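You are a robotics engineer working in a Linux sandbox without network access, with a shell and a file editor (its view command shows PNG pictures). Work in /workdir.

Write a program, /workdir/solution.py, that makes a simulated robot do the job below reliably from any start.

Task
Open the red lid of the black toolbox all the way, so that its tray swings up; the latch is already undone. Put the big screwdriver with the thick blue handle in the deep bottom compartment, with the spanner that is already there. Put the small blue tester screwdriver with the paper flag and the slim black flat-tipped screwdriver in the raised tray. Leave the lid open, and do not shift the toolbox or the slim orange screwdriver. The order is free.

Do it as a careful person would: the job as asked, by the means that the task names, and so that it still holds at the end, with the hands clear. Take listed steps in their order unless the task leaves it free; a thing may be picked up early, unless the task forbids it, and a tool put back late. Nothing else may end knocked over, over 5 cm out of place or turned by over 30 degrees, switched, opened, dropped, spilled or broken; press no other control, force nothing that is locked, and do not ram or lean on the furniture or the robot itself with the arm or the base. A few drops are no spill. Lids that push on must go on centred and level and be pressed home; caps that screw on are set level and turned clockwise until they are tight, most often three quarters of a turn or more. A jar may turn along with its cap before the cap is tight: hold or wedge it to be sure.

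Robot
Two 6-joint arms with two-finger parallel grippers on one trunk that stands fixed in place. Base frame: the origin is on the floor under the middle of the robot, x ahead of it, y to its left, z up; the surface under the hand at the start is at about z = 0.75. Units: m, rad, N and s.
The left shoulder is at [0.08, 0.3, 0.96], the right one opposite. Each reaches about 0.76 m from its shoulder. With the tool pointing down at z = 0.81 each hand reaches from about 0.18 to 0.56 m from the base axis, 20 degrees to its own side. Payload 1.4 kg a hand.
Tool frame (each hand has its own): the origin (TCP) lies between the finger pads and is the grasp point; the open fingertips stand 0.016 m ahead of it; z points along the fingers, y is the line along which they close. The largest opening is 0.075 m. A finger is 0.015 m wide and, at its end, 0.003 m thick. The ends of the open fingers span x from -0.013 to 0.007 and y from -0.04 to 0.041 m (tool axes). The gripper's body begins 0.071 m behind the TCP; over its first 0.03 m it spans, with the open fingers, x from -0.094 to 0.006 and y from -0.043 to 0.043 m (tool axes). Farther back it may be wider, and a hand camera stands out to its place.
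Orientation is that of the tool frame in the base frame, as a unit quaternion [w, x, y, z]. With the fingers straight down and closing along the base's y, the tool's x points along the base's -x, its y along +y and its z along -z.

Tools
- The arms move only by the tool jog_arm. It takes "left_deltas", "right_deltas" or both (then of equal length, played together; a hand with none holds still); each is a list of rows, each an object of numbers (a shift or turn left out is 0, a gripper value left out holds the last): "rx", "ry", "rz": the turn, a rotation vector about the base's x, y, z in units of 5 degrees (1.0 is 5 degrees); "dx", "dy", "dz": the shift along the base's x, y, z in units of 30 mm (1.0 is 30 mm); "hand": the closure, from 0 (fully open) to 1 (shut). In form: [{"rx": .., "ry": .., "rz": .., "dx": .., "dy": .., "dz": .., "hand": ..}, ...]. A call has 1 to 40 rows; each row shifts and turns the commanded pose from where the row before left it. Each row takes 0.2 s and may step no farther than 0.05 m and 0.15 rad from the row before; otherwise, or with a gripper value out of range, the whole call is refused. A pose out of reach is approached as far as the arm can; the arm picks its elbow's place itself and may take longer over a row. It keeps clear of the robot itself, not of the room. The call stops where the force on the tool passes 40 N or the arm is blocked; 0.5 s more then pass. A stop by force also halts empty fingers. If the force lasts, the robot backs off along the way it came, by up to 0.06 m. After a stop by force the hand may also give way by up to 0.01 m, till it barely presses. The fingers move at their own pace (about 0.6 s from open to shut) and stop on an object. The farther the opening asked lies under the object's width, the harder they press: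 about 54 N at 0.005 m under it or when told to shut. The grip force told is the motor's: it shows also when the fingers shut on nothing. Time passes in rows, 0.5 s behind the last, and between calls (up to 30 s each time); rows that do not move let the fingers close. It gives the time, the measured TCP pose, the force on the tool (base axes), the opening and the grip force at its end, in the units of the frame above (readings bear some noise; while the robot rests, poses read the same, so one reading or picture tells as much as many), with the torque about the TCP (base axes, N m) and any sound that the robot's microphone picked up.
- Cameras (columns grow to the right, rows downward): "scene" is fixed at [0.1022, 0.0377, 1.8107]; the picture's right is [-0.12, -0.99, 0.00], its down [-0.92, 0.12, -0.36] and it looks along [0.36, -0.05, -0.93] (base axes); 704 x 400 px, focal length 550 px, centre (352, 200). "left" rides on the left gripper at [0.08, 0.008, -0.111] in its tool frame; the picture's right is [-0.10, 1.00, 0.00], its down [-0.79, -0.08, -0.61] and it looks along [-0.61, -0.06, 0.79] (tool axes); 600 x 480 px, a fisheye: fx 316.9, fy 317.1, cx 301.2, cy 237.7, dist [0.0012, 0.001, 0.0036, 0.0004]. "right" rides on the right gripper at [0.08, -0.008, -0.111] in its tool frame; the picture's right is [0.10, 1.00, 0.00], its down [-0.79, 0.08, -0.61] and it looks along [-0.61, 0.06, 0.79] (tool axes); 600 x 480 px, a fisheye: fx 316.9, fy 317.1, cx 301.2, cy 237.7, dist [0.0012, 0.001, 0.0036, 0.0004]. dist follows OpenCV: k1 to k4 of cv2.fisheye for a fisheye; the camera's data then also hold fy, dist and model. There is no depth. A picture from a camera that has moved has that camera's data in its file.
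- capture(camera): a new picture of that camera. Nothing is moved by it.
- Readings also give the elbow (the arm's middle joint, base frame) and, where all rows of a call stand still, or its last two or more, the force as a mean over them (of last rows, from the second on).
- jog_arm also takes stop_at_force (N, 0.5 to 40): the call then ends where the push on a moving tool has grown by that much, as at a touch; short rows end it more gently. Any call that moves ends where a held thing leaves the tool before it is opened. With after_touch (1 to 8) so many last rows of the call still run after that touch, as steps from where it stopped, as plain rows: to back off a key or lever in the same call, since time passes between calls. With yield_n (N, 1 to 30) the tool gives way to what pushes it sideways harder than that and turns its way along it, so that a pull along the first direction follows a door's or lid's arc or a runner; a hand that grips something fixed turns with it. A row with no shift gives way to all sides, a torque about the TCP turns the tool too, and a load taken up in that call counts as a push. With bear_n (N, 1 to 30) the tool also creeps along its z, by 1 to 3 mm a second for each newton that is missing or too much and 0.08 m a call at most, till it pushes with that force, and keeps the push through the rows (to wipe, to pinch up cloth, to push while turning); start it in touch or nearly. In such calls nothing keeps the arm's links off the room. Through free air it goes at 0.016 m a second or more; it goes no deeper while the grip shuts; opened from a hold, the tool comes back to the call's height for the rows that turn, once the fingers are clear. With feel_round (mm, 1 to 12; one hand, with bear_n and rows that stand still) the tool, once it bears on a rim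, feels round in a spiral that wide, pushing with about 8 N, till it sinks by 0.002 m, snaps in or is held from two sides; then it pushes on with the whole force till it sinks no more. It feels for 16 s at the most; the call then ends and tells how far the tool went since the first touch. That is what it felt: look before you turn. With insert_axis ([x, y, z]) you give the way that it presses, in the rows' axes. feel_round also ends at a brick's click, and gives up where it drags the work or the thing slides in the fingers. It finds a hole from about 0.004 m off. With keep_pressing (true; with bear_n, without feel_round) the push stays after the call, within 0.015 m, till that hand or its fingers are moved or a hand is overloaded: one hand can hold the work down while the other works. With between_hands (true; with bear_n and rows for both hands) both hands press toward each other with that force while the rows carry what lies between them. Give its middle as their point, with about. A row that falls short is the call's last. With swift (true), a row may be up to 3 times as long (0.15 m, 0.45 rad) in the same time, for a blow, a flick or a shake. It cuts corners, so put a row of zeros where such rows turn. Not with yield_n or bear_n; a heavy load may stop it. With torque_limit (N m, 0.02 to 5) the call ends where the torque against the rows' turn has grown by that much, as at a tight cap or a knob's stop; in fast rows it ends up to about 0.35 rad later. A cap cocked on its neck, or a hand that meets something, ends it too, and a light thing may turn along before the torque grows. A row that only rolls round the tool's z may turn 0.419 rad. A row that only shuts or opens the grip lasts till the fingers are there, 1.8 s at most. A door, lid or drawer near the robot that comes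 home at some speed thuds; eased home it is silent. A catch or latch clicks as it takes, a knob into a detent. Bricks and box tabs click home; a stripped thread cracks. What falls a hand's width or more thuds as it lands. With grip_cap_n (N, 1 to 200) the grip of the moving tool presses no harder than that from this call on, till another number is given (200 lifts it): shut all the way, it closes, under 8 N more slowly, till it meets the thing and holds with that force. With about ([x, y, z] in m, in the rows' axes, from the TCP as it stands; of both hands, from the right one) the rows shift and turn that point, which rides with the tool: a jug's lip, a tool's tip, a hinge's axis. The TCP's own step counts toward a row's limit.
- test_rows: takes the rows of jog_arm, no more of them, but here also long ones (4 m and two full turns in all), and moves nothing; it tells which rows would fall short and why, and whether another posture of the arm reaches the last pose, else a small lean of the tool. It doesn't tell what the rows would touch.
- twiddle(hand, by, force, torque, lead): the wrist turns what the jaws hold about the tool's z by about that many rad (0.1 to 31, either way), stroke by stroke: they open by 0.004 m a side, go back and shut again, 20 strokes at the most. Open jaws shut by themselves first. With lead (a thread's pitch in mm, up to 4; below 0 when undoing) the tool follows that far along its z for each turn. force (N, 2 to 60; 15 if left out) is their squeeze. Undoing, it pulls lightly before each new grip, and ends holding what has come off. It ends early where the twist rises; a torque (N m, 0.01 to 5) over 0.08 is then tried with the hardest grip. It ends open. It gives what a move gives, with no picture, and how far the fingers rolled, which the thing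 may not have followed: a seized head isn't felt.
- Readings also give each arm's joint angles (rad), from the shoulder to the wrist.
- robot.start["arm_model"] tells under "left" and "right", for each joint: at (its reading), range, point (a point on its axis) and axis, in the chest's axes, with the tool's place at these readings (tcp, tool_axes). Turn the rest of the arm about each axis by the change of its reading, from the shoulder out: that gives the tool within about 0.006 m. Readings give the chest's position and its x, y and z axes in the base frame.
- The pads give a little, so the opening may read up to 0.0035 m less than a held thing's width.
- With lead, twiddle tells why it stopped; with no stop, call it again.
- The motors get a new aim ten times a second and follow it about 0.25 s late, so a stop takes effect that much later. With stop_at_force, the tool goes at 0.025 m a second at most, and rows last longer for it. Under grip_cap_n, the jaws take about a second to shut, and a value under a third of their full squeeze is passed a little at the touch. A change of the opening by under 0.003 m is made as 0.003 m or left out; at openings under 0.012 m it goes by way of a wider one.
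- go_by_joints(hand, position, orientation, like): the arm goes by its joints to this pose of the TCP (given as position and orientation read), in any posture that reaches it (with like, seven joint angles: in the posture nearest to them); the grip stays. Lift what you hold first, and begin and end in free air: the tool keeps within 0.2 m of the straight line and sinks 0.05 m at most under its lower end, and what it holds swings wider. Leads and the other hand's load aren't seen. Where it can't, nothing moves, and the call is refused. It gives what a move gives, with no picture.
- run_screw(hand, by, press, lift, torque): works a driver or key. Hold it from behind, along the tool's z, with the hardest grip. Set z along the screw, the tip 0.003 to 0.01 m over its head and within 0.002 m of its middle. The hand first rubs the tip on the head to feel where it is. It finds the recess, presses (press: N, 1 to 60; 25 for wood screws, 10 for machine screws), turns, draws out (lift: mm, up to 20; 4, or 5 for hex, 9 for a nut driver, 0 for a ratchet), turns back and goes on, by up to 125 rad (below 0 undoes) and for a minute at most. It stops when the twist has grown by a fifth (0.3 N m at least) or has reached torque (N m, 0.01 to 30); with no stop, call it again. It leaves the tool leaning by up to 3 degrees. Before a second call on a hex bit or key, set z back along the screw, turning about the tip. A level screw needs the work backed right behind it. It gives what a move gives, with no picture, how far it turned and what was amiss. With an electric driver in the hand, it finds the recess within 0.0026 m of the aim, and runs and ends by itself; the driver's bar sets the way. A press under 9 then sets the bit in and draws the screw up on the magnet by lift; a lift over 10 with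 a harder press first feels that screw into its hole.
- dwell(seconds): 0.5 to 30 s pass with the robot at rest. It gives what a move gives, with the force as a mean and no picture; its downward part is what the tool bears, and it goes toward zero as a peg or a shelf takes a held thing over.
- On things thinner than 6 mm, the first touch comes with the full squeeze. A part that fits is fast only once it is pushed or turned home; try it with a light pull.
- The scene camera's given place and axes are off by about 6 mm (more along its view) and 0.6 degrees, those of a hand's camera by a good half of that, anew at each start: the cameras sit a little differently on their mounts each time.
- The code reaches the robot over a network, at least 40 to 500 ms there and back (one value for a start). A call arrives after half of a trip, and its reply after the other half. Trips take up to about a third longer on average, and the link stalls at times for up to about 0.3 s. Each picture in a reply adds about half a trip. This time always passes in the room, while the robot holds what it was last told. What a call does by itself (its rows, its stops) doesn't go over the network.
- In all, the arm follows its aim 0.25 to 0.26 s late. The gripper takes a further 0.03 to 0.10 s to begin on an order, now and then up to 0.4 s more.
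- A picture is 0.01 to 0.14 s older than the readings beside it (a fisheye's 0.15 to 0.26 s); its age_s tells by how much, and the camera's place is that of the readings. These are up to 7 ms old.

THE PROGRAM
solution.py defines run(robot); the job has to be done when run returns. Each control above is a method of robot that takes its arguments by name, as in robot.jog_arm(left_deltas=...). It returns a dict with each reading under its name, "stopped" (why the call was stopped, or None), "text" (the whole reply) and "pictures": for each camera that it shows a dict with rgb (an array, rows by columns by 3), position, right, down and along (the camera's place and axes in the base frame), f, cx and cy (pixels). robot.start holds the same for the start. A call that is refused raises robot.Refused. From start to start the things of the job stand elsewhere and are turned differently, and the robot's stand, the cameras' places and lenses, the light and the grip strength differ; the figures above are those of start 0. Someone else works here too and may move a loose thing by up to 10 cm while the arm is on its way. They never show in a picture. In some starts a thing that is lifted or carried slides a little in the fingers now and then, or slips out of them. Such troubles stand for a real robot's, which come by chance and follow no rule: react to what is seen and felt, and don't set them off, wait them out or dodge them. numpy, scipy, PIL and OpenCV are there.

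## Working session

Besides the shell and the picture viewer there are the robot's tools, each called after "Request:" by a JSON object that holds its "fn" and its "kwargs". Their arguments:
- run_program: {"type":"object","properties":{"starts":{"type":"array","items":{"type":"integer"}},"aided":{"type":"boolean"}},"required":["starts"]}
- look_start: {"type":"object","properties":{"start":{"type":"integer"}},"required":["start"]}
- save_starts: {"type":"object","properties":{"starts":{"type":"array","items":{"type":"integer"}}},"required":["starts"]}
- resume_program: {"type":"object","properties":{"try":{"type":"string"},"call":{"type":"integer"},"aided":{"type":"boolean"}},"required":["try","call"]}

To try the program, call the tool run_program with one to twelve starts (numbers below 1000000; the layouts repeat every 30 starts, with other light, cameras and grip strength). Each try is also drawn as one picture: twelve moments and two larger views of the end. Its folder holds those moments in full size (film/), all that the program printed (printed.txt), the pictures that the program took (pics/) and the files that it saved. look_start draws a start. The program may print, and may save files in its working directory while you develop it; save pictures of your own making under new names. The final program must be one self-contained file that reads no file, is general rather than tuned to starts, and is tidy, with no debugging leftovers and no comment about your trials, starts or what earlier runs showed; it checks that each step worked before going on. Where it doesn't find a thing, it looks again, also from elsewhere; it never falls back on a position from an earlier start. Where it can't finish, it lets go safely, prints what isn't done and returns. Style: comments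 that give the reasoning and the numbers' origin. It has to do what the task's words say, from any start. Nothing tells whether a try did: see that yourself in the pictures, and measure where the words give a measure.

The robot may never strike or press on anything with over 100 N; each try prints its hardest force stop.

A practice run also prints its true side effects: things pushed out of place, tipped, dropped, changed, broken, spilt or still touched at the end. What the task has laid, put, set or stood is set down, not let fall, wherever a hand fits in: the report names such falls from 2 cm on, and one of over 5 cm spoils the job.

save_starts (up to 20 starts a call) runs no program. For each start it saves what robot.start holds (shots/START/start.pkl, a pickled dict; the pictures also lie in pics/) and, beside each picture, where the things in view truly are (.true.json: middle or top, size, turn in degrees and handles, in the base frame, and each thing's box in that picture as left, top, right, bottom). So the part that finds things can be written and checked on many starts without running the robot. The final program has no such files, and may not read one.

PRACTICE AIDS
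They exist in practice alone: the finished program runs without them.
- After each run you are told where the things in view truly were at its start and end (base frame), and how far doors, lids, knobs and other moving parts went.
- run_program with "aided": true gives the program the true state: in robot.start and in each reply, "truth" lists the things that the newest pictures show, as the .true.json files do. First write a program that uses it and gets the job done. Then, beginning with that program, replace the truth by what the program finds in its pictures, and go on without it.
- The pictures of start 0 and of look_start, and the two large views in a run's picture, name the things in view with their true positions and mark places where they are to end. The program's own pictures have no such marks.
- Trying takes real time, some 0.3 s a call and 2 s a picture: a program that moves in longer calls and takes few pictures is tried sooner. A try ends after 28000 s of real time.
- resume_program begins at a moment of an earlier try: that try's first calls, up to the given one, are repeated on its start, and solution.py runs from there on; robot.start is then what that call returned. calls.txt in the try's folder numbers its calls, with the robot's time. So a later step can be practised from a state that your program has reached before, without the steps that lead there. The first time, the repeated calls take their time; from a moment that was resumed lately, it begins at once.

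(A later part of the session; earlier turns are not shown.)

```bash
cd /workdir; cat src/b_vision.py
```

```text
# ------------------------------------------------------------------------------------------------------------ vision

class View:
    """A picture with its lens. eye and axes (rows: right, down, along) say where it was taken from."""

    def __init__(self, picture, arm):
        self.lens, self.arm, self.fits = picture, arm, False
        self.reading = arm and arm.reading()
        self.given = np.array(picture['position']), np.array([picture[k] for k in ('right', 'down', 'along')])
        self.eye, self.axes = self.given
        rgb = cv2.GaussianBlur(picture['rgb'].astype(np.float32), (0, 0), 0.8)
        other = rgb[..., 1:].max(-1)
        self.redness = rgb[..., 0] - 1.25 * other                   # linear, so that an edge lies at its half height
        self.chroma = (rgb[..., 0] - other) / (rgb[..., 0] + 6)     # lid over 0.45, table under 0.3, in sun or shade
        self.grey = rgb.mean(-1)
        self.log = np.log(rgb + 6)                                  # a shadow shifts all three alike; 6 damps the grain
        self.free = np.zeros(self.grey.shape, np.uint8)             # where neither the robot nor the frame is
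        self.free[4:-4, 4:-4] = 1
        if 'dist' in picture:
            rows, columns = np.indices(self.free.shape)
            self.free[np.hypot(columns - picture['cx'], rows - picture['cy']) > 1.05 * picture['f']] = 0

    def project(self, points):
        c, lens = (points - self.eye) @ self.axes.T, self.lens
        off = np.hypot(c[..., 0], c[..., 1]) + 1e-12
        if 'dist' in lens:
            angle = np.arctan2(off, c[..., 2])
            scale = angle * np.polyval([*lens['dist'][::-1], 1], angle ** 2) / off
        else:
            scale = 1 / np.maximum(c[..., 2], 1e-3)
        return vec(lens['cx'] + lens['f'] * scale * c[..., 0], lens['cy'] + lens.get('fy', lens['f']) * scale * c[..., 1])

    @staticmethod
    def sample(image, pixels, order=1):
        at = np.moveaxis(pixels[..., ::-1], -1, 0)
        if image.ndim == 2:
            return map_coordinates(image, at, order=order, mode='nearest')
        return np.stack([map_coordinates(image[..., k], at, order=order, mode='nearest') for k in range(3)], -1)

    def shows(self, pixels):
        return self.sample(self.free, pixels, 0) > 0

    def hide(self, corners, pad):
        """Marks the convex hull of these points as hidden, with pad pixels round it."""
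        steps = np.linspace(0, 1, 5)[:, None, None, None]
        pixels = self.project(corners[:, None] + steps * (corners - corners[:, None])).reshape(-1, 2)
        hull = cv2.convexHull(np.clip(pixels, -3000, 3000).astype(np.int32))
        cv2.fillConvexPoly(self.free, hull, 0)
        cv2.polylines(self.free, [hull], True, 0, 2 * pad + 1)

    def hide_tool(self, tool):
        ends = tool.middle + tool.along[[0, -1], None] * tool.axis()
        self.hide(ends, int(0.6 * tool.thickness * self.lens['f'] / norm(tool.middle - self.eye)) + 1)

    def normals(self, points, tangents, outward):
        """Pixels of points on an outline, and its outward normals there."""
        pixels = self.project(points)
        t = unit(self.project(points + 1e-4 * tangents) - pixels)
        n = vec(t[:, 1], -t[:, 0])
        return pixels, n * np.sign((n * (self.project(points + 1e-4 * outward) - pixels)).sum(-1))[:, None]

    def span(self, points, slack):
        """By how many pixels these points may be off, if the camera is off by slack and by 1 degree for each 5 mm."""
        return self.lens['f'] * slack * (3.5 + 1 / norm(points - self.eye))

    def seek(self, pixels, normals, reach, red):
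        """The clearest edge within reach along each normal: from red to not red, or from dark to lighter."""
        if not len(pixels):
            return pixels, np.zeros(0, bool)
        reach, half = np.clip(reach, 4, 60), 6
        steps = np.arange(-reach.max() - 3, reach.max() + 3.5, 0.5)
        across = np.array([-1.5, 0, 1.5])[:, None, None, None] * vec(normals[:, 1], -normals[:, 0])[:, None]
        lines = pixels[:, None] + steps[:, None] * normals[:, None] + across
        chroma = self.sample(self.chroma, lines).mean(0)
        level = self.sample(self.redness if red else -self.grey, lines).mean(0)
        before, after = level[:, half - 3:-half - 3], level[:, half + 3:3 - half]
        if red:
            clear = (before - after) / 4 * (chroma[:, :-2 * half] > 0.38) * (level[:, 2 * half:] < 0.4 * level[:, :-2 * half])
        else:
            clear = np.log((6 - after) / (6 - before)) / 0.17
        clear *= (chroma[:, 2 * half:] < 0.42) * (abs(steps[half:-half]) <= reach[:, None])
        best, rows = clear.argmax(1), np.arange(len(pixels))
        # The area under the step places the edge to a fraction of a pixel, however blurred it is.
        step = level[rows[:, None], best[:, None] + np.arange(2 * half + 1)]
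        high, low = step[:, :2].mean(1)[:, None], step[:, -2:].mean(1)[:, None]
        area = np.clip((step - low) / np.maximum(high - low, 1e-3), 0, 1).sum(1)
        hits = pixels + (steps[best + half] + (area - half - 0.5) / 2)[:, None] * normals
        return hits, (clear[rows, best] > 1) & (abs(steps[best + half]) < reach - 0.5) & self.shows(hits)


def fit_edges(view, place, edges, guess, covariance, slack):
    """Fits parameters, known beforehand as guess and covariance, so that a model's outline meets the picture's edges.

    place(x) puts the view in the model's frame. edges(slack) gives model points, the pixels found for them, the normals
    there and how many were looked for. Returns x, its covariance, and the number and share of the points that fit.
    """
    x, prior = guess.copy(), np.linalg.inv(covariance)
    for slack in np.geomspace(slack, 0.0008, 7):
        place(x)
        points, hits, normals, sought = edges(slack)
        if len(points) < 10:
            return guess, covariance, 0, 0.0
        noise = np.hypot(0.7, 0.0005 * view.lens['f'] / norm(points - view.eye))    # the model is good to half a mm
        scale, misses = np.maximum(noise, view.span(points, slack) / 5), []
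        for nudge in np.vstack([0 * x, 1e-6 * np.eye(len(x))]):
            place(x + nudge)
            misses.append(((view.project(points) - hits) * normals).sum(-1))
        miss, slope, step = misses[0], (np.array(misses[1:]) - misses[0]).T / 1e-6, 0 * x
        for widen in (3, 2, 1.5, 1, 1, 1):
            # Cauchy weights; neighbouring points share the model's faults, so each counts as three times as noisy.
            weight = 1 / (1 + ((miss + slope @ step) / (scale * widen)) ** 2) / (3 * scale) ** 2
            known = slope.T @ (weight[:, None] * slope) + prior
            step = np.linalg.solve(known, -slope.T @ (weight * miss) - prior @ (x - guess))
        x = x + step
    good = int((abs(miss + slope @ step) < 2 * noise).sum())
    return x, np.linalg.inv(known), good, good / sought


class Solid:
    """A convex part of the toolbox, stacked from rounded rectangles: (half length in x, in y, corner radius, z) in mm."""

    def __init__(self, red, rings, x=0.0, swing=0.0):
        arc = np.arange(4)[:, None] * np.pi / 2 + np.linspace(0, np.pi / 2, 5)
        sx, sy = np.array([[1], [-1], [-1], [1]]), np.array([[1], [1], [-1], [-1]])
        corners = np.vstack([vec(x + sx * (a - r) + r * np.cos(arc), sy * (b - r) + r * np.sin(arc), z).reshape(-1, 3)
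                             for a, b, r, z in rings]) * MM
        corners = HINGE + (corners - HINGE) @ turn(1, swing).T
        hull = ConvexHull(corners)
        edges = [(f, g, *np.delete(hull.simplices[f], k)) for f, others in enumerate(hull.neighbors)
                 for k, g in enumerate(others) if g > f]
        self.red, self.planes, self.corners = red, hull.equations, corners
        self.faces, self.ends = np.array(edges)[:, :2], corners[np.array(edges)[:, 2:]]

    def outline(self, eye, spacing):
        """Points on its outline as seen from eye, spacing radians apart, with their tangents and outward directions."""
        facing = (self.planes[:, :3] @ eye + self.planes[:, 3] > 0)[self.faces]
        a, b = np.moveaxis(self.ends[facing[:, 0] != facing[:, 1]], 1, 0)
        reached = np.r_[0, np.cumsum(norm(unit(a - eye) - unit(b - eye)))]
        at = np.interp(np.arange(spacing / 2, reached[-1], spacing), reached, np.arange(len(reached)))
        a, b = a[at.astype(int)], b[at.astype(int)]
        outward = unit(np.cross(b - a, a - eye))
        return a + (at % 1)[:, None] * (b - a), unit(b - a), outward * np.sign(outward @ (eye - self.corners.mean(0)))[:, None]

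    def covers(self, eye, points):
        """Whether the rays from eye through these points meet it."""
        height, climb = self.planes[:, :3] @ eye + self.planes[:, 3], (points - eye) @ self.planes[:, :3].T
        meets = -height / np.where(abs(climb) < 1e-12, 1e-12, climb)
        return np.where(climb < 0, meets, 0).max(-1) < np.where(climb >= 0, meets, np.inf).min(-1)


def box_solids(is_open):
    """The parts whose outlines show, those that cover others first."""
    lid = Solid(True, [(69.8, 137.9, 13.8, 95), (64.6, 132.7, 10.4, 119.6), (62.6, 130.7, 12.7, 123.9),
                       (56.5, 124.6, 13.3, 132.5)], swing=LID_OPEN * is_open)
    rim = Solid(False, [(69.2, 138.5, 15.1, 85.3), (69.2, 138.5, 15.1, 95)])
    body = Solid(False, [(61.9, 127.2, 15.4, 2.7), (67.3, 135, 15.9, 85.3)])
    tray = Solid(False, [(33, 122, 5, 110), (35.5, 124.5, 5, 136)], x=83)
    return [tray, rim, body, lid] if is_open else [lid, rim, body]


def paint(solids, eye, points):
    """What the rays through these points should show: 0 background, 1 the red lid, 2 black plastic."""
    seen = np.zeros(points.shape[:-1], int)
    for solid in solids[::-1]:
        seen[solid.covers(eye, points)] = 1 if solid.red else 2
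    return seen


def box_edges(view, solids, slack):
    """The edges that the box should show and those found for them. The view is placed in the box frame."""
    found, sought, pixel = [], 0, 1 / view.lens['f']
    for solid in solids:
        points, tangents, outward = solid.outline(view.eye, (5 if 'dist' in view.lens else 3) * pixel)
        offsets = np.array([-5, -2, 2, 5])[:, None, None] * pixel * norm(points - view.eye)[:, None] * outward
        far_in, inside, outside, far_out = paint(solids, view.eye, points + offsets)
        pixels, normals = view.normals(points, tangents, outward)
        plain = (inside == (1 if solid.red else 2)) & (inside != outside) & (far_out != inside) & view.shows(pixels)
        plain &= (far_out == outside) & (far_in == inside)
        normals[outside == 1] *= -1
        for red in (True, False):
            # Shadows make dark edges too, so a far search trusts only the red ones.
            chosen = plain & (((inside == 1) | (outside == 1)) == red) & (red or slack < 0.01)
            hits, ok = view.seek(pixels[chosen], normals[chosen], view.span(points[chosen], slack), red)
            found.append((points[chosen][ok], hits[ok], normals[chosen][ok]))
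            sought += chosen.sum()
    return (*(np.vstack(part) for part in zip(*found)), sought)


def find_box(view, solids):
    """Roughly the box's x, y and heading in a picture from above, or None: by the red patch as long as the lid."""
    cell = 0.004
    grid = vec(np.arange(0.26, 1.0, cell)[None], np.arange(-0.65, 0.65, cell)[:, None], TABLE + 0.13)
    pixels = view.project(grid)
    red = ((view.sample(view.chroma, pixels) > 0.42) & view.shows(pixels)).astype(np.uint8)
    red = cv2.morphologyEx(red, cv2.MORPH_CLOSE, np.ones((5, 5), np.uint8))
    red = cv2.morphologyEx(red, cv2.MORPH_OPEN, np.ones((5, 5), np.uint8))
    patches = [contour for contour in cv2.findContours(red, cv2.RETR_EXTERNAL, cv2.CHAIN_APPROX_NONE)[0]
               if abs(max(cv2.minAreaRect(contour)[1]) * cell - 0.285) < 0.05]
    if not patches:
        return None
    patch = max(patches, key=cv2.contourArea)
    _, size, angle = cv2.minAreaRect(patch)
    heading = ((angle + 90 * (size[0] > size[1]) + 90) % 180 - 90) * DEG       # the latch is on the robot's side
    centre = grid[cv2.drawContours(0 * red, [patch], 0, 1, -1) > 0].mean(0)
    near = centre + vec(np.arange(-0.3, 0.3, 0.006)[:, None], np.arange(-0.25, 0.25, 0.006), 0).reshape(-1, 3)
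    box, R = np.r_[centre[:2], TABLE], turn(2, heading)
    for _ in range(3):                          # shift the model until its red part lies where the patch does
        box += centre - near[paint(solids, (view.eye - box) @ R, (near - box) @ R) == 1].mean(0)
    return np.r_[box[:2], heading]


# The hand cameras sit up to some millimetres off their given places, which is too much for the 8 mm catch. The outline
# of the open fingers tells where they are. These are that outline's lines for the right hand, in mm in the tool frame,
# each with its outward direction; the left hand is the mirror image.
FINGER_LINES = [([(7, -39.3, 14.5), (7, -43, -10), (7, -57.2, -46)], (0, -1, 0)),
                ([(7, 39.3, 14.5), (7, 43.1, -10), (7, 58.9, -50)], (0, 1, 0)),
                ([(-6.2, -37.5, 15), (-20.3, -37.5, -3), (-41.4, -37.5, -40)], (0, 1, 0)),
                ([(-4, 37.5, 15), (-19.4, 37.5, -3), (-43.8, 37.5, -40)], (0, -1, 0)),
                ([(7, -24, -65.2), (7, -5, -65.2)], (0, 0, 1)), ([(7, 2, -75.3), (7, 18, -75.3)], (0, 0, 1))]


def given_mount(side):
    """A hand camera's place and axes in the tool frame, as the data sheet has them."""
    return (np.array([0.0804, 0.0079 * side, -0.111]),
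            np.array([[-0.0982 * side, 0.9952, 0], [-0.7871, -0.0778 * side, -0.612], [-0.609, -0.06 * side, 0.7909]]))


def find_mount(view, side):
    """The camera's true mount, from a picture of the open fingers, and how many outline points bear it out."""
    rows = []
    for line, outward in FINGER_LINES:
        for a, b in zip(np.array(line), np.array(line[1:])):
            count = int(norm(b - a) / 2)
            rows += [(MM * (a + (b - a) * (k + 0.5) / count), unit(b - a), outward) for k in range(count)]
    points, tangents, outward = np.moveaxis(np.array(rows) * [1, -side, 1], 1, 0)
    eye, axes = given_mount(side)

    def place(x):
        view.eye, view.axes = eye + x[:3], axes @ spin(x[3:]).T

    def edges(slack):
        pixels, normals = view.normals(points, tangents, outward)
        hits, ok = view.seek(pixels, normals, view.span(points, slack), False)
        return points[ok], hits[ok], normals[ok], len(points)

    x, _, good, _ = fit_edges(view, place, edges, np.zeros(6), np.diag(np.repeat([0.005, 0.008], 3) ** 2), 0.005)
    place(x)
    return good, (view.eye, view.axes)


def tint(colour, step):
    """How strongly a step in log colour, from the background to a thing, speaks for that colour; about 1 if it is."""
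    bluer, darker = step[..., 2] - step[..., 0], -step.mean(-1)
    if colour == 'blue':
        return (bluer - 0.15) / 0.6
    if colour == 'orange':
        return -bluer / 0.5
    if colour == 'black':
        return darker / 0.5 - over(bluer - 0.45) / 0.2 - over(-bluer - 0.15) / 0.2
    return abs(darker) / 0.2                    # steel is lighter or darker, as the light falls


def likeness(view, tool, middles, axes):
    """How well the picture shows this screwdriver at each of these places; up to 1.

    Every 8 mm along it, its colour must stand out from both sides, which no shadow's edge or larger thing does.
    Beyond either end it must not.
    """
    past = np.array([0.009, 0.015])
    along = np.r_[tool.along, tool.along[0] - past, tool.along[-1] + past]
    radius, wanted = (np.r_[values, values[[1, 1, -1, -1]]] for values in (tool.radius, tool.colour))
    points = middles[:, None] + along[:, None] * axes[:, None]
    rays = points - view.eye
    pad = np.maximum(0.003, 1.8 * norm(rays) / view.lens['f'])
    lanes = np.stack(np.broadcast_arrays(-radius - pad, radius + pad, -0.6 * radius, 0.6 * radius))
    pixels = view.project(points + lanes[..., None] * unit(np.cross(axes[:, None], rays)))
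    colours, shown = view.sample(view.log, pixels), view.shows(pixels).all(0)
    steps, marks = colours[2:] - colours[:2], np.zeros(shown.shape)
    for colour in set(wanted):
        marks[:, wanted == colour] = np.tanh(over(tint(colour, steps[:, :, wanted == colour])).min(0))
    marks[:, -4:] *= -1
    marks = np.where(shown, marks, np.r_[np.full(len(along) - 4, 0.35), np.zeros(4)])   # hidden parts say little
    weight = np.where(wanted == 'metal', 0.5, 1.0)
    return marks @ weight / weight[:-4].sum()


def spot(view, tool, floor, centre, reach):
    """The best match (likeness, middle, heading) with the handle within reach of centre, on a floor at that height."""
    cell, height = 0.003, floor + tool.thickness / 2
    span = np.arange(-reach, reach, cell)
    grid = vec(centre[0] + span[:, None], centre[1] + span, height)
    pixels = view.project(grid)
    flat = (view.sample(view.log, pixels) * 45).astype(np.uint8)
    stands_out = tint(tool.colour[3], (flat.astype(np.float32) - cv2.medianBlur(flat, 23)) / 45)
    stands_out = cv2.GaussianBlur(stands_out, (0, 0), tool.thickness / cell / 4) * view.shows(pixels)
    ridge = (stands_out > 0.35) & (stands_out > 0.85 * cv2.dilate(stands_out, np.ones((3, 3), np.uint8)))
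    ridge &= np.indices(ridge.shape).sum(0) % 2 == 0
    if not ridge.any():
        return 0.0, None, None
    seeds = grid[ridge][np.argsort(-stands_out[ridge])[:500]]
    rows = np.array([[*seed, heading] for seed in seeds for heading in np.arange(0, 360, 10) * DEG])

    def rate(handles):
        axes = turn(2, handles[:, 3])[..., 0]
        middles = handles[:, :3] - tool.grip * axes
        return likeness(view, tool, middles, axes), middles

    random = np.random.default_rng(0)
    for keep, scatter in ((60, 1.0), (30, 0.7), (12, 0.4), (6, 0.2), (3, 0.1)):
        best = rows[np.argsort(-rate(rows)[0])[:keep]]
        rows = np.vstack([best, np.repeat(best, 1200 // keep, 0)])
        rows[keep:] += scatter * random.normal(size=rows[keep:].shape) * [0.003, 0.003, 0, 3 * DEG]
    scores, middles = rate(rows)
    return scores.max(), middles[scores.argmax()], rows[scores.argmax(), 3]
```

```bash
cd /workdir; cat src/c_robot.py
```

```text
# --------------------------------------------------------------------------------------------------------- the robot

# The joints' errors: a part that stays, and a part that changes with posture and load. Together they give the
# "some millimetres and 2 to 6 degrees" of the data sheet.
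FIXED_ERROR = np.array([15, 15, 20, 30, 30, 30]) * 1e-3
LOOSE_ERROR = np.array([3, 6, 8, 8, 7, 7]) * 1e-3
FRICTION = np.array([4, 14, 9, 6, 5, 5]) * 1e-3         # by how much each joint trails its aim


class Arm:
    """One arm. Its postures are true joint angles: the readings plus the errors that World has estimated."""

    def __init__(self, world, name, slot):
        self.world, self.name, self.side = world, name, SIDES[name]
        self.fixed, self.loose = slice(slot, slot + 6), slice(slot + 6, slot + 12)
        self.mount, self.mount_support = given_mount(self.side), 0
        self.aim = self.read_pose()
        self.rising = np.ones(6, bool)                  # the way that each joint went last
        self.lag = 0.8 * np.array([-FRICTION, FRICTION])
        self.tool = self.hold = None                    # what it holds, and how
        self.knows_box = False

    def read(self, key):
        return np.array(self.world.reply[f'{self.name}_{key}'])

    def read_pose(self):
        return self.read('position'), Rotation.from_quat(np.roll(self.read('orientation'), -1)).as_matrix()

    def reading(self):
        return inverse(self.side, *self.read_pose())

    def error(self, x=None):
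        x = self.world.x if x is None else x
        return x[self.fixed] + x[self.loose]

    def posture(self):
        return self.reading() + self.error()

    def pose(self):
        return forward(self.side, self.posture())[:2]

    def joints(self, p, R):
        return inverse(self.side, p, R)

    def opening(self):
        return float(self.read('gripper_width'))

    def balls(self):
        hand = hand_balls(self.opening())
        return hand if self.tool is None else np.vstack([hand, self.tool.balls(*self.hold)])

    def strain(self, q):
        """Cost of a posture: joints near their limits, the camera near the forearm, the wrist near the trunk."""
        room = spare(q - self.error())
        p, R, links = forward(self.side, q)
        camera, forearm = p + R @ CAMERA - links[..., 0, :], links[..., 1, :] - links[..., 0, :]
        apart = norm(camera - np.clip((camera * forearm).sum(-1) / FOREARM ** 2, 0, 1)[..., None] * forearm)
        inward = np.minimum(norm(links[..., 2, :2]), norm((p + R @ CAMERA)[..., :2]))
        return (((over(0.2 - room) / 0.1) ** 2 + (over(0.08 - room) / 0.015) ** 2).sum(-1)
                + (over(0.095 - apart) / 0.005) ** 2 + (over(0.19 - inward) / 0.01) ** 2)

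    def calibrate(self, reply):
        support, mount = find_mount(View(reply['pictures'][self.name], self), self.side)
        if support > self.mount_support:
            self.mount_support, self.mount = support, mount

    def send(self, rows):
        before = self.reading()
        self.world.reply = reply = self.world.robot.jog_arm(**{f'{self.name}_deltas': rows})
        self.world.forget(self, norm(self.reading() - before))
        if reply['stopped']:
            self.aim = self.read_pose()
            raise Setback(f'the {self.name} arm stopped: {reply["stopped"]}')

    def follow(self, postures, learn=True):
        """Goes through these postures, a row each, aiming ahead by what each joint is known to trail."""
        here, rows, moved = self.posture(), [], np.zeros(6, bool)
        for q in postures:
            moving = abs(q - here) > 0.001
            moved |= moving
            self.rising, here = np.where(moving, q > here, self.rising), np.where(moving, q, here)
            aimed = q - self.error() + self.lag[self.rising.astype(int), range(6)]
            p, R, _ = forward(self.side, aimed)
            step = np.r_[(p - self.aim[0]) / 0.03, rotvec(R @ self.aim[1].T) / (5 * DEG)]
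            parts = int(max(norm(step[:3]), norm(step[3:])) / 1.6) + 1          # a row may have 1.67 and 1.72 units
            rows += parts * [dict(zip(('dx', 'dy', 'dz', 'rx', 'ry', 'rz'), (step / parts).tolist()))]
            self.aim = p, R
        rows.append({'dz': 0.0})                        # time to come to rest, so that a picture shows this pose
        for first in range(0, len(rows), 40):
            self.send(rows[first:first + 40])
        if norm(self.aim[0] - self.read('position')) > 0.035:
            self.aim = self.read_pose()
            raise Setback(f'the {self.name} arm did not get where it was sent')
        if learn:
            trailed = np.clip(aimed - self.reading(), -3 * FRICTION - 0.01, 3 * FRICTION + 0.01)
            self.lag[self.rising[moved].astype(int), moved] = trailed[moved]

    def slide(self, p, R, pace=0.01, learn=True):
        """Goes in a straight line, at pace metres a row."""
        p0, R0 = self.pose()
        twist = rotvec(R @ R0.T)
        share = np.linspace(0, 1, int(max(norm(p - p0), 0.2 * norm(twist)) / pace) + 2)[1:, None]
        self.follow(self.joints(p0 + share * (p - p0), spin(share * twist) @ R0), learn)

    def settle(self, p, R, tolerance=0.0015):
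        """Goes there, and corrects what friction leaves. Returns how far off it still is."""
        for _ in range(5):
            if norm(self.pose()[0] - p) < tolerance and norm(rotvec(R @ self.pose()[1].T)) < 1.5 * DEG:
                break
            self.slide(p, R)
        return norm(self.pose()[0] - p)

    def set_opening(self, opening):
        self.send([{'hand': float(np.clip(1 - opening / FULL_OPENING, 0, 1))}])


class World:
    """What is known of the toolbox, the screwdrivers and the robot's own errors.

    x holds the box's x, y and heading, the scene camera's shift and turn, and each arm's joint errors. It is the state
    of a Kalman filter whose measurements are the box's edges in the pictures.
    """

    def __init__(self, robot):
        self.robot, self.reply = robot, robot.start
        self.x = np.zeros(33)
        self.covariance = np.diag(np.r_[0.03, 0.03, 0.1, 0.006, 0.006, 0.01, [0.6 * DEG] * 3,
                                        FIXED_ERROR, LOOSE_ERROR, FIXED_ERROR, LOOSE_ERROR] ** 2)
        self.arms = [Arm(self, 'left', 9), Arm(self, 'right', 21)]
        self.tools = screwdrivers()
        self.is_open = None                             # until the box has been found
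        self.fields = {state: DistanceField(state) for state in (False, True)}
        self.solids = {state: box_solids(state) for state in (False, True)}

    def from_box(self, points):
        return np.r_[self.x[:2], TABLE] + points @ turn(2, self.x[2]).T

    def to_box(self, points):
        return (points - np.r_[self.x[:2], TABLE]) @ turn(2, self.x[2])

    def forget(self, arm, distance):
        """The loose errors that were learnt in one posture fade as the arm leaves it; over 0.7 rad to a third."""
        kept = np.ones(33)
        kept[arm.loose] = np.exp(-distance / 0.7)
        self.x = self.x * kept
        self.covariance = self.covariance * np.outer(kept, kept)
        self.covariance[arm.loose, arm.loose] += np.diag((1 - kept[arm.loose] ** 2) * LOOSE_ERROR ** 2)

    def doubt_box(self, distance):
        """The box may have moved by about this much."""
        self.covariance[:3, :3] += np.diag([1, 1, 16]) * distance ** 2

    def gaps(self, arm, q, balls, ignore=None, grounded=False):
        """The room round each of these balls on the hand, and round the arm. Grounded fingers may touch the floor."""
        p, R, links = forward(arm.side, q)
        forearm = links[..., :1, :] + np.array([[0.5], [0.75]]) * (links[..., 1:2, :] - links[..., :1, :])
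        points = np.concatenate([p[..., None, :] + balls[..., :3] @ np.swapaxes(R, -1, -2), forearm, links[..., 1:, :]], -2)
        radii = np.concatenate([balls[..., 3], np.full(balls.shape[:-2] + (4,), LINK_RADIUS)], -1)
        height = points[..., 2] - TABLE
        if grounded:
            height[..., :FINGER_BALLS] = 1
        room = np.minimum(height, self.fields[self.is_open](self.to_box(points)))
        for tool in self.tools:
            if tool.middle is not None and tool is not ignore and tool is not arm.tool:
                # To brush against one that is already in the box does no harm.
                room = np.minimum(room, tool.distance(points) + 0.006 * tool.stowed)
        return room - radii

    def place(self, view, x, in_box=False):
        """Puts the view where the estimate x has its camera, in the base frame or in the box's."""
        if view.arm is None:
            view.eye, view.axes = view.given[0] + x[3:6], view.given[1] @ spin(x[6:9]).T
        else:
            p, R, _ = forward(view.arm.side, view.reading + view.arm.error(x))
            view.eye, view.axes = p + R @ view.arm.mount[0], view.arm.mount[1] @ R.T
        if in_box:
            view.eye, view.axes = (view.eye - np.r_[x[:2], TABLE]) @ turn(2, x[2]), view.axes @ turn(2, x[2])

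    def capture(self, arm=None):
        """A new picture from that arm's camera, or from the scene camera, with the robot masked out."""
        name = arm.name if arm else 'scene'
        view = View(self.robot.capture(camera=name)['pictures'][name], arm)
        self.place(view, self.x)
        for other in self.arms:
            p, R, links = forward(other.side, other.posture())
            if other is arm:
                for part in hand_parts(arm.opening()):
                    view.hide(p + part @ R.T, 4)
            elif arm is None:
                pad = int(0.06 * view.lens['f'] / norm(view.eye - links[0]))
                for part in ([shoulder(other.side), links[0]], links[:2], [*links[1:], p, p + R @ CAMERA]):
                    view.hide(np.array(part), pad)
        return view

    def fit_box(self, view, guess, is_open):
        slack = 0.025 if view.arm and not view.arm.knows_box else 0.008
        fit = fit_edges(view, lambda x: self.place(view, x, True),
                        lambda slack: box_edges(view, self.solids[is_open], slack), guess, self.covariance, slack)
        self.place(view, self.x)
        return fit

    def look(self, arm):
        """A picture from the hand. If it shows the box as expected, the estimate is refined by it."""
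        view = self.capture(arm)
        x, covariance, good, share = self.fit_box(view, self.x, self.is_open)
        view.fits = good >= 70 and share > 0.5          # a glimpse of one side may be a shadow's edge
        if view.fits:
            self.x, self.covariance = x, covariance
            arm.knows_box = True
            self.place(view, x)
        return view

    def look_from_above(self):
        """A scene picture, in which the box is sought afresh, both shut and open."""
        view, fits = self.capture(), []
        self.doubt_box(0.02)
        for is_open in (False, True):
            box = find_box(view, self.solids[is_open])
            if box is not None:
                fits.append((*self.fit_box(view, np.r_[box, self.x[3:]], is_open), is_open))
        if not fits or max(fit[3] for fit in fits) < 0.5:
            raise Setback('the toolbox was not recognised from above')
        self.x, self.covariance, _, _, self.is_open = max(fits, key=lambda fit: fit[3])
        self.place(view, self.x)
        return view

    def hide_box(self, view):
        for solid in self.solids[self.is_open]:
            view.hide(self.from_box(solid.corners[::5]), 3)
```

```bash
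cd /workdir; cat src/d_plan.py
```

```text
# ---------------------------------------------------------------------------------------------------------- planning
# Costs are scaled so that 1 is a mild drawback; from TOO_COSTLY on, something would touch or be out of reach.

STAND_OFF = 0.04        # a grasp is approached straight along the fingers from this far
LET_GO = 0.008          # the fingers open by this much to let go
TRAVEL_GAP = 0.03       # kept from everything on the way; covers the errors of an arm that has not yet seen the box
TOO_COSTLY = 40
GRASP_RANGE = np.array([[-35 * DEG, -30 * DEG, -0.015], [42 * DEG, 30 * DEG, 0.008]])


def crowding(gaps, wanted):
    """Cost of passing closer than wanted: 1 for 4 mm too close, and steep under 3 mm from touching."""
    return (over(wanted - gaps).max(-1) / 0.004) ** 2 + (over(np.minimum(wanted, 0.003) - gaps).max(-1) / 0.001) ** 2


def spread(tool):
    """The opening for a grasp: 10 mm to spare on either side."""
    return tool.thickness + 0.02


def grasp_pose(tool, flip, x, lying=None):
    """The pose at which the shut fingers hold the handle, their lowest corner on what it lies on.

    x: the hand's pitch and lean, and its shift along the handle. lying: (middle, heading), if not the present ones.
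    """
    middle, heading = lying or (tool.middle, tool.heading)
    pitch, lean, shift = np.moveaxis(x, -1, 0)
    R = attitude(heading + flip * np.pi, pitch, lean)
    inward = attitude(heading + flip * np.pi, 0.0, lean)[..., 2]
    tip = TIP_CORNERS[0] + np.clip(0.5 - pitch, 0, 1)[..., None] * (TIP_CORNERS[1] - TIP_CORNERS[0])
    radius = tool.thickness / 2
    depth = (radius - (radius + 0.002) * abs(np.sin(lean))) / np.cos(lean)
    depth -= 0.006 * np.sin(abs(pitch)) * over(1 - 2 * abs(pitch))      # the corner is this much lower than tip
    taken = middle + (tool.grip + shift)[..., None] * turn(2, heading)[..., 0]
    return taken + depth[..., None] * inward - apply(R, tip), R


def in_hand(tool, p, R):
    """The screwdriver's middle and axis in the tool frame, once the fingers have centred it."""
    back = np.swapaxes(R, -1, -2)
    taken, axis = apply(back, tool.handle() - p), unit(back @ tool.axis() * [1, 0, 1])
    return taken * [1, 0, 1] - tool.grip * axis, axis


def grasp_style(tool, x):
    """Leaning lifts one fingertip off the table, which a slim handle bears badly."""
    return ((x / [0.6, 0.12 + 6 * tool.thickness, 0.01]) ** 2).sum(-1)


def grasp_cost(world, arm, tool, flip, x, lying=None):
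    p, R = grasp_pose(tool, flip, x, lying)
    cost = grasp_style(tool, x)
    for back in (0, STAND_OFF):
        q = arm.joints(p - back * R[..., 2], R)
        cost = cost + arm.strain(q) + crowding(world.gaps(arm, q, hand_balls(spread(tool)), tool, True), 0.016)
    return cost


def laid(world, tool, bay, flip, x):
    """The screwdriver's middle and heading once it lies at x."""
    return (world.from_box(vec(x[..., 0], x[..., 1], BAYS[bay][2] + tool.thickness / 2)),
            world.x[2] + (0.5 + flip) * np.pi + x[..., 3])


def lay_pose(world, tool, hold, bay, flip, x):
    """x: the screwdriver's middle (x, y) in the box frame, its gap to the floor, its skew and dip, the hand's lean."""
    middle, heading = laid(world, tool, bay, flip, x)
    own_y = vec(0, np.sign(-hold[1][..., 0]), 0)
    own = np.stack(np.broadcast_arrays(hold[1], own_y, np.cross(hold[1], own_y)), -2)
    R = turn(2, heading) @ turn(1, x[..., 4]) @ turn(0, x[..., 5]) @ own
    return middle + x[..., 2:3] * UP - apply(R, hold[0]), R


def lay_range(bay):
    (x0, x1), (y0, y1), _, skew = BAYS[bay]
    return np.array([[x0, y0, 0.003, -skew, -0.3, -70 * DEG], [x1, y1, 0.04, skew, 0.3, 70 * DEG]])


def lay_cost(world, arm, tool, hold, bay, flip, x):
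    p, R = lay_pose(world, tool, hold, bay, flip, x)
    load, hand = tool.balls(*hold), hand_balls(tool.thickness + LET_GO)
    balls = np.concatenate([np.broadcast_to(hand, load.shape[:-2] + hand.shape), load], -2)
    cost = ((x[:, [2, 4, 5]] / [0.007, 0.1, 0.6]) ** 2).sum(-1)
    if bay != 'table':
        cost += (x[:, 3] / 0.5) ** 2 + ((x[:, 1] - np.mean(BAYS[bay][1])) / 0.04) ** 2
    for back in (0, 0.025):
        q = arm.joints(p - back * R[..., 2], R)
        cost += arm.strain(q) + crowding(world.gaps(arm, q, balls, tool), 0.011)
    return cost


@dataclass
class Carry:
    """A plan to take a screwdriver and lay it down. The flips turn the hand and the laid tool end for end."""
    cost: float
    arm: Arm
    grasp_flip: int
    grasp: np.ndarray
    bay: str
    lay_flip: int
    lay: np.ndarray


def plan_stowing(world, arm, tool, grasp_flip, lay_flip, reach_it=True):
    """The best grasp and place together, since the grasp decides how the hand will stand in the box."""
    def cost(x):
        hold = in_hand(tool, *grasp_pose(tool, grasp_flip, x[:, :3]))
        taking = grasp_cost(world, arm, tool, grasp_flip, x[:, :3]) if reach_it else grasp_style(tool, x[:, :3])
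        return taking + lay_cost(world, arm, tool, hold, tool.bay, lay_flip, x[:, 3:])

    total, x = search(cost, *np.hstack([GRASP_RANGE, lay_range(tool.bay)]), samples=600)
    return Carry(total, arm, grasp_flip, x[:3], tool.bay, lay_flip, x[3:])


def plan_relay(world, tool):
    """A move to a place on the table from which the best grasp for the box can be had, by either hand."""
    last = min((plan_stowing(world, arm, tool, a, b, False) for arm in world.arms for a in (0, 1) for b in (0, 1)),
               key=lambda plan: plan.cost)
    plans = []
    for arm, flip in product(world.arms, (0, 1)):
        taking, grasp = search(lambda x: grasp_cost(world, arm, tool, flip, x), *GRASP_RANGE)
        if taking < TOO_COSTLY:
            hold = in_hand(tool, *grasp_pose(tool, flip, grasp))
            passing, lay = search(lambda x: lay_cost(world, arm, tool, hold, 'table', 0, x) + grasp_cost(
                world, last.arm, tool, last.grasp_flip, last.grasp, laid(world, tool, 'table', 0, x)),
                *lay_range('table'), samples=1500)
            plans.append(Carry(taking + passing + last.cost, arm, flip, grasp, 'table', 0, lay))
    return plans


def plan_carry(world, tool, may_relay):
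    plans = [plan_stowing(world, arm, tool, a, b) for arm in world.arms for a in (0, 1) for b in (0, 1)]
    if may_relay and min(plan.cost for plan in plans) > 12:
        plans += plan_relay(world, tool)
    best = min(plans, key=lambda plan: plan.cost)
    if best.cost > TOO_COSTLY:
        raise Setback(f'no way was found to carry {tool.name}')
    return best


def view_posture(world, arm, target, distance, elevation, bearing=None):
    """A posture from which the hand's camera has target in the free half of its picture, about as asked."""
    def postures(x):
        sight = turn(2, x[:, 0]) @ turn(1, x[:, 1] - np.pi / 2) @ DOWN @ turn(2, x[:, 3])
        R = sight @ turn(1, 15 * DEG)                   # the fingers hide what lies over 30 degrees off their axis
        return arm.joints(target - x[:, 2:3] * sight[..., 2] - R @ arm.mount[0], R)

    def cost(x):
        q = postures(x)
        wishes = ((x - [bearing or 0, elevation, distance, 0]) / [2 if bearing is None else 0.4, 0.15, 0.04, 1]) ** 2
        return wishes.sum(-1) + arm.strain(q) + crowding(world.gaps(arm, q, arm.balls()), TRAVEL_GAP + 0.015)

    total, x = search(cost, [-2, 20 * DEG, 0.2, -1.5], [2, 100 * DEG, 0.6, 1.5])
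    return total, postures(x[None])[0]


# The lid's catch is 8 mm deep, and under it there are 9 mm of room above the hanging latch. The hand is held level
# with its jaws open one above the other, and the lower fingertip goes into that room. It does not slide on the lid
# until that is half open, so it has to follow the catch's own arc, or it would drag the box along. After that it
# pushes on the lid's inside; at about 85 degrees the lid tips over and settles wide open.
HOOK_WAIT, HOOK_NEAR, HOOK_IN = np.array([[-125, 0, 100], [-90, 0, 91], [-71, 0, 91]]) * MM
HOOK_ARC = HINGE + (LID_RADIUS + MM) * turn(1, np.array([2, 6, 12, 20, 30, 40, 50]) * DEG) @ [-1, 0, 0]
HOOK_PUSH = np.array([[10, 0, 207], [60, 0, 207], [125, 0, 197]]) * MM


def hook_pose(world, x, points):
    """The poses that put the lower fingertip's leading corner at these points. x: heading, pitch and roll."""
    R = (attitude(x[..., 0], x[..., 1]) @ turn(2, x[..., 2]))[..., None, :, :]
    corner = np.where(R[..., 0, :1] > 0, *TIP_CORNERS) - vec(0, np.sign(R[..., 2, 1]) * FULL_OPENING / 2, 0)
    return world.from_box(points - apply(R, corner)), turn(2, world.x[2]) @ R


def plan_hook(world):
    def cost(arm, x):
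        p, R = hook_pose(world, x, np.array([HOOK_WAIT, HOOK_IN, HOOK_ARC[-1], HOOK_PUSH[-1]]))
        q = arm.joints(p, R)
        # The lid is 35 mm deep, so the hand's body has to stay farther than that behind the pushing fingertip.
        body = world.to_box(p[:, -1:] + apply(R, BODY_BALLS[:, :3]))[..., 0] + BODY_BALLS[:, 3]
        return ((x[:, 0] / 0.25) ** 2 + ((x[:, 1] - 87 * DEG) / 0.1) ** 2 + arm.strain(q).sum(-1)
                + crowding(HOOK_PUSH[-1, 0] - body, 0.05))

    plans = [(*search(lambda x: cost(arm, x), [-0.55, 80 * DEG, roll], [0.55, 90 * DEG, roll], 50, 1), arm)
             for arm in world.arms for roll in (-np.pi / 2, np.pi / 2)]
    total, x, arm = min(plans, key=lambda plan: plan[0])
    if total > TOO_COSTLY:
        raise Setback('the lid is out of reach')
    return arm, x


def plan_route(world, arm, goal, ignore=None):
    """Postures, a row apart, from the present one to goal, and the room that is left at each."""
    ends, balls = np.array([arm.posture(), goal]), arm.balls()
    end_gaps, end_points = world.gaps(arm, ends, balls, ignore), forward(arm.side, ends)[0]
    knots = np.r_[0, 0, 0, np.linspace(0, 1, 4), 1, 1, 1]

    def bends(count):
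        """Shares of the way, closer near the ends where it is tight, and the weights of four bends at each."""
        shares = (1 - np.cos(np.linspace(0, np.pi, count))) / 2
        weights = BSpline.design_matrix(shares, knots, 3).toarray()[:, 1:-1]
        return lambda x: ends[0] + shares[:, None] * (ends[1] - ends[0]) + weights @ x.reshape(*x.shape[:-1], 4, 6)

    def faults(q):
        # The room that is asked for grows from what there is at either end.
        away = norm(forward(arm.side, q)[0][..., None, :] - end_points)
        wanted = np.minimum((end_gaps - 0.002 + 0.3 * away[..., None]).min(-2), TRAVEL_GAP)
        gaps = world.gaps(arm, q, balls, ignore)
        return gaps, wanted, over(arm.strain(q) - arm.strain(ends).max())

    def cost(x):
        gaps, wanted, strain = faults(coarse(x))
        return (crowding(gaps, wanted) + strain).mean(-1) + (x ** 2).sum(-1)

    coarse, fine, best = bends(24), bends(200), None
    for raised, folded in ((0, 0), (0.3, 0), (0.6, 0.3), (0.3, 0.7)):      # first guesses: shoulder back, elbow in
        x = np.tile([0, -raised - folded / 2, folded, raised / 2 - folded / 2, 0, 0], 4)
        total, x = lowest(cost, np.full(24, -1.5), np.full(24, 1.5), [x], 60)
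        gaps, wanted, _ = faults(fine(x))
        if (gaps > np.minimum(wanted, 0.008) - 0.006).all() and (best is None or total < best[0]):
            best = total, fine(x), gaps.min(-1)
        if best and best[0] < 1.5:
            break
    if best is None:
        raise Setback(f'no free way was found for the {arm.name} arm')
    _, q, room = best
    p, R, _ = forward(arm.side, q)
    steps = np.maximum(norm(np.diff(p, axis=0)), 0.3 * norm(rotvec(R[1:] @ np.swapaxes(R[:-1], 1, 2))))
    rows = np.r_[0, np.cumsum(steps / np.clip(0.7 * room[1:], 0.007, 0.03))]            # slow where it is tight
    chosen = np.searchsorted(rows, np.linspace(0, rows[-1], int(rows[-1]) + 2)[1:]).clip(0, len(q) - 1)
    return q[chosen], room[chosen]
```

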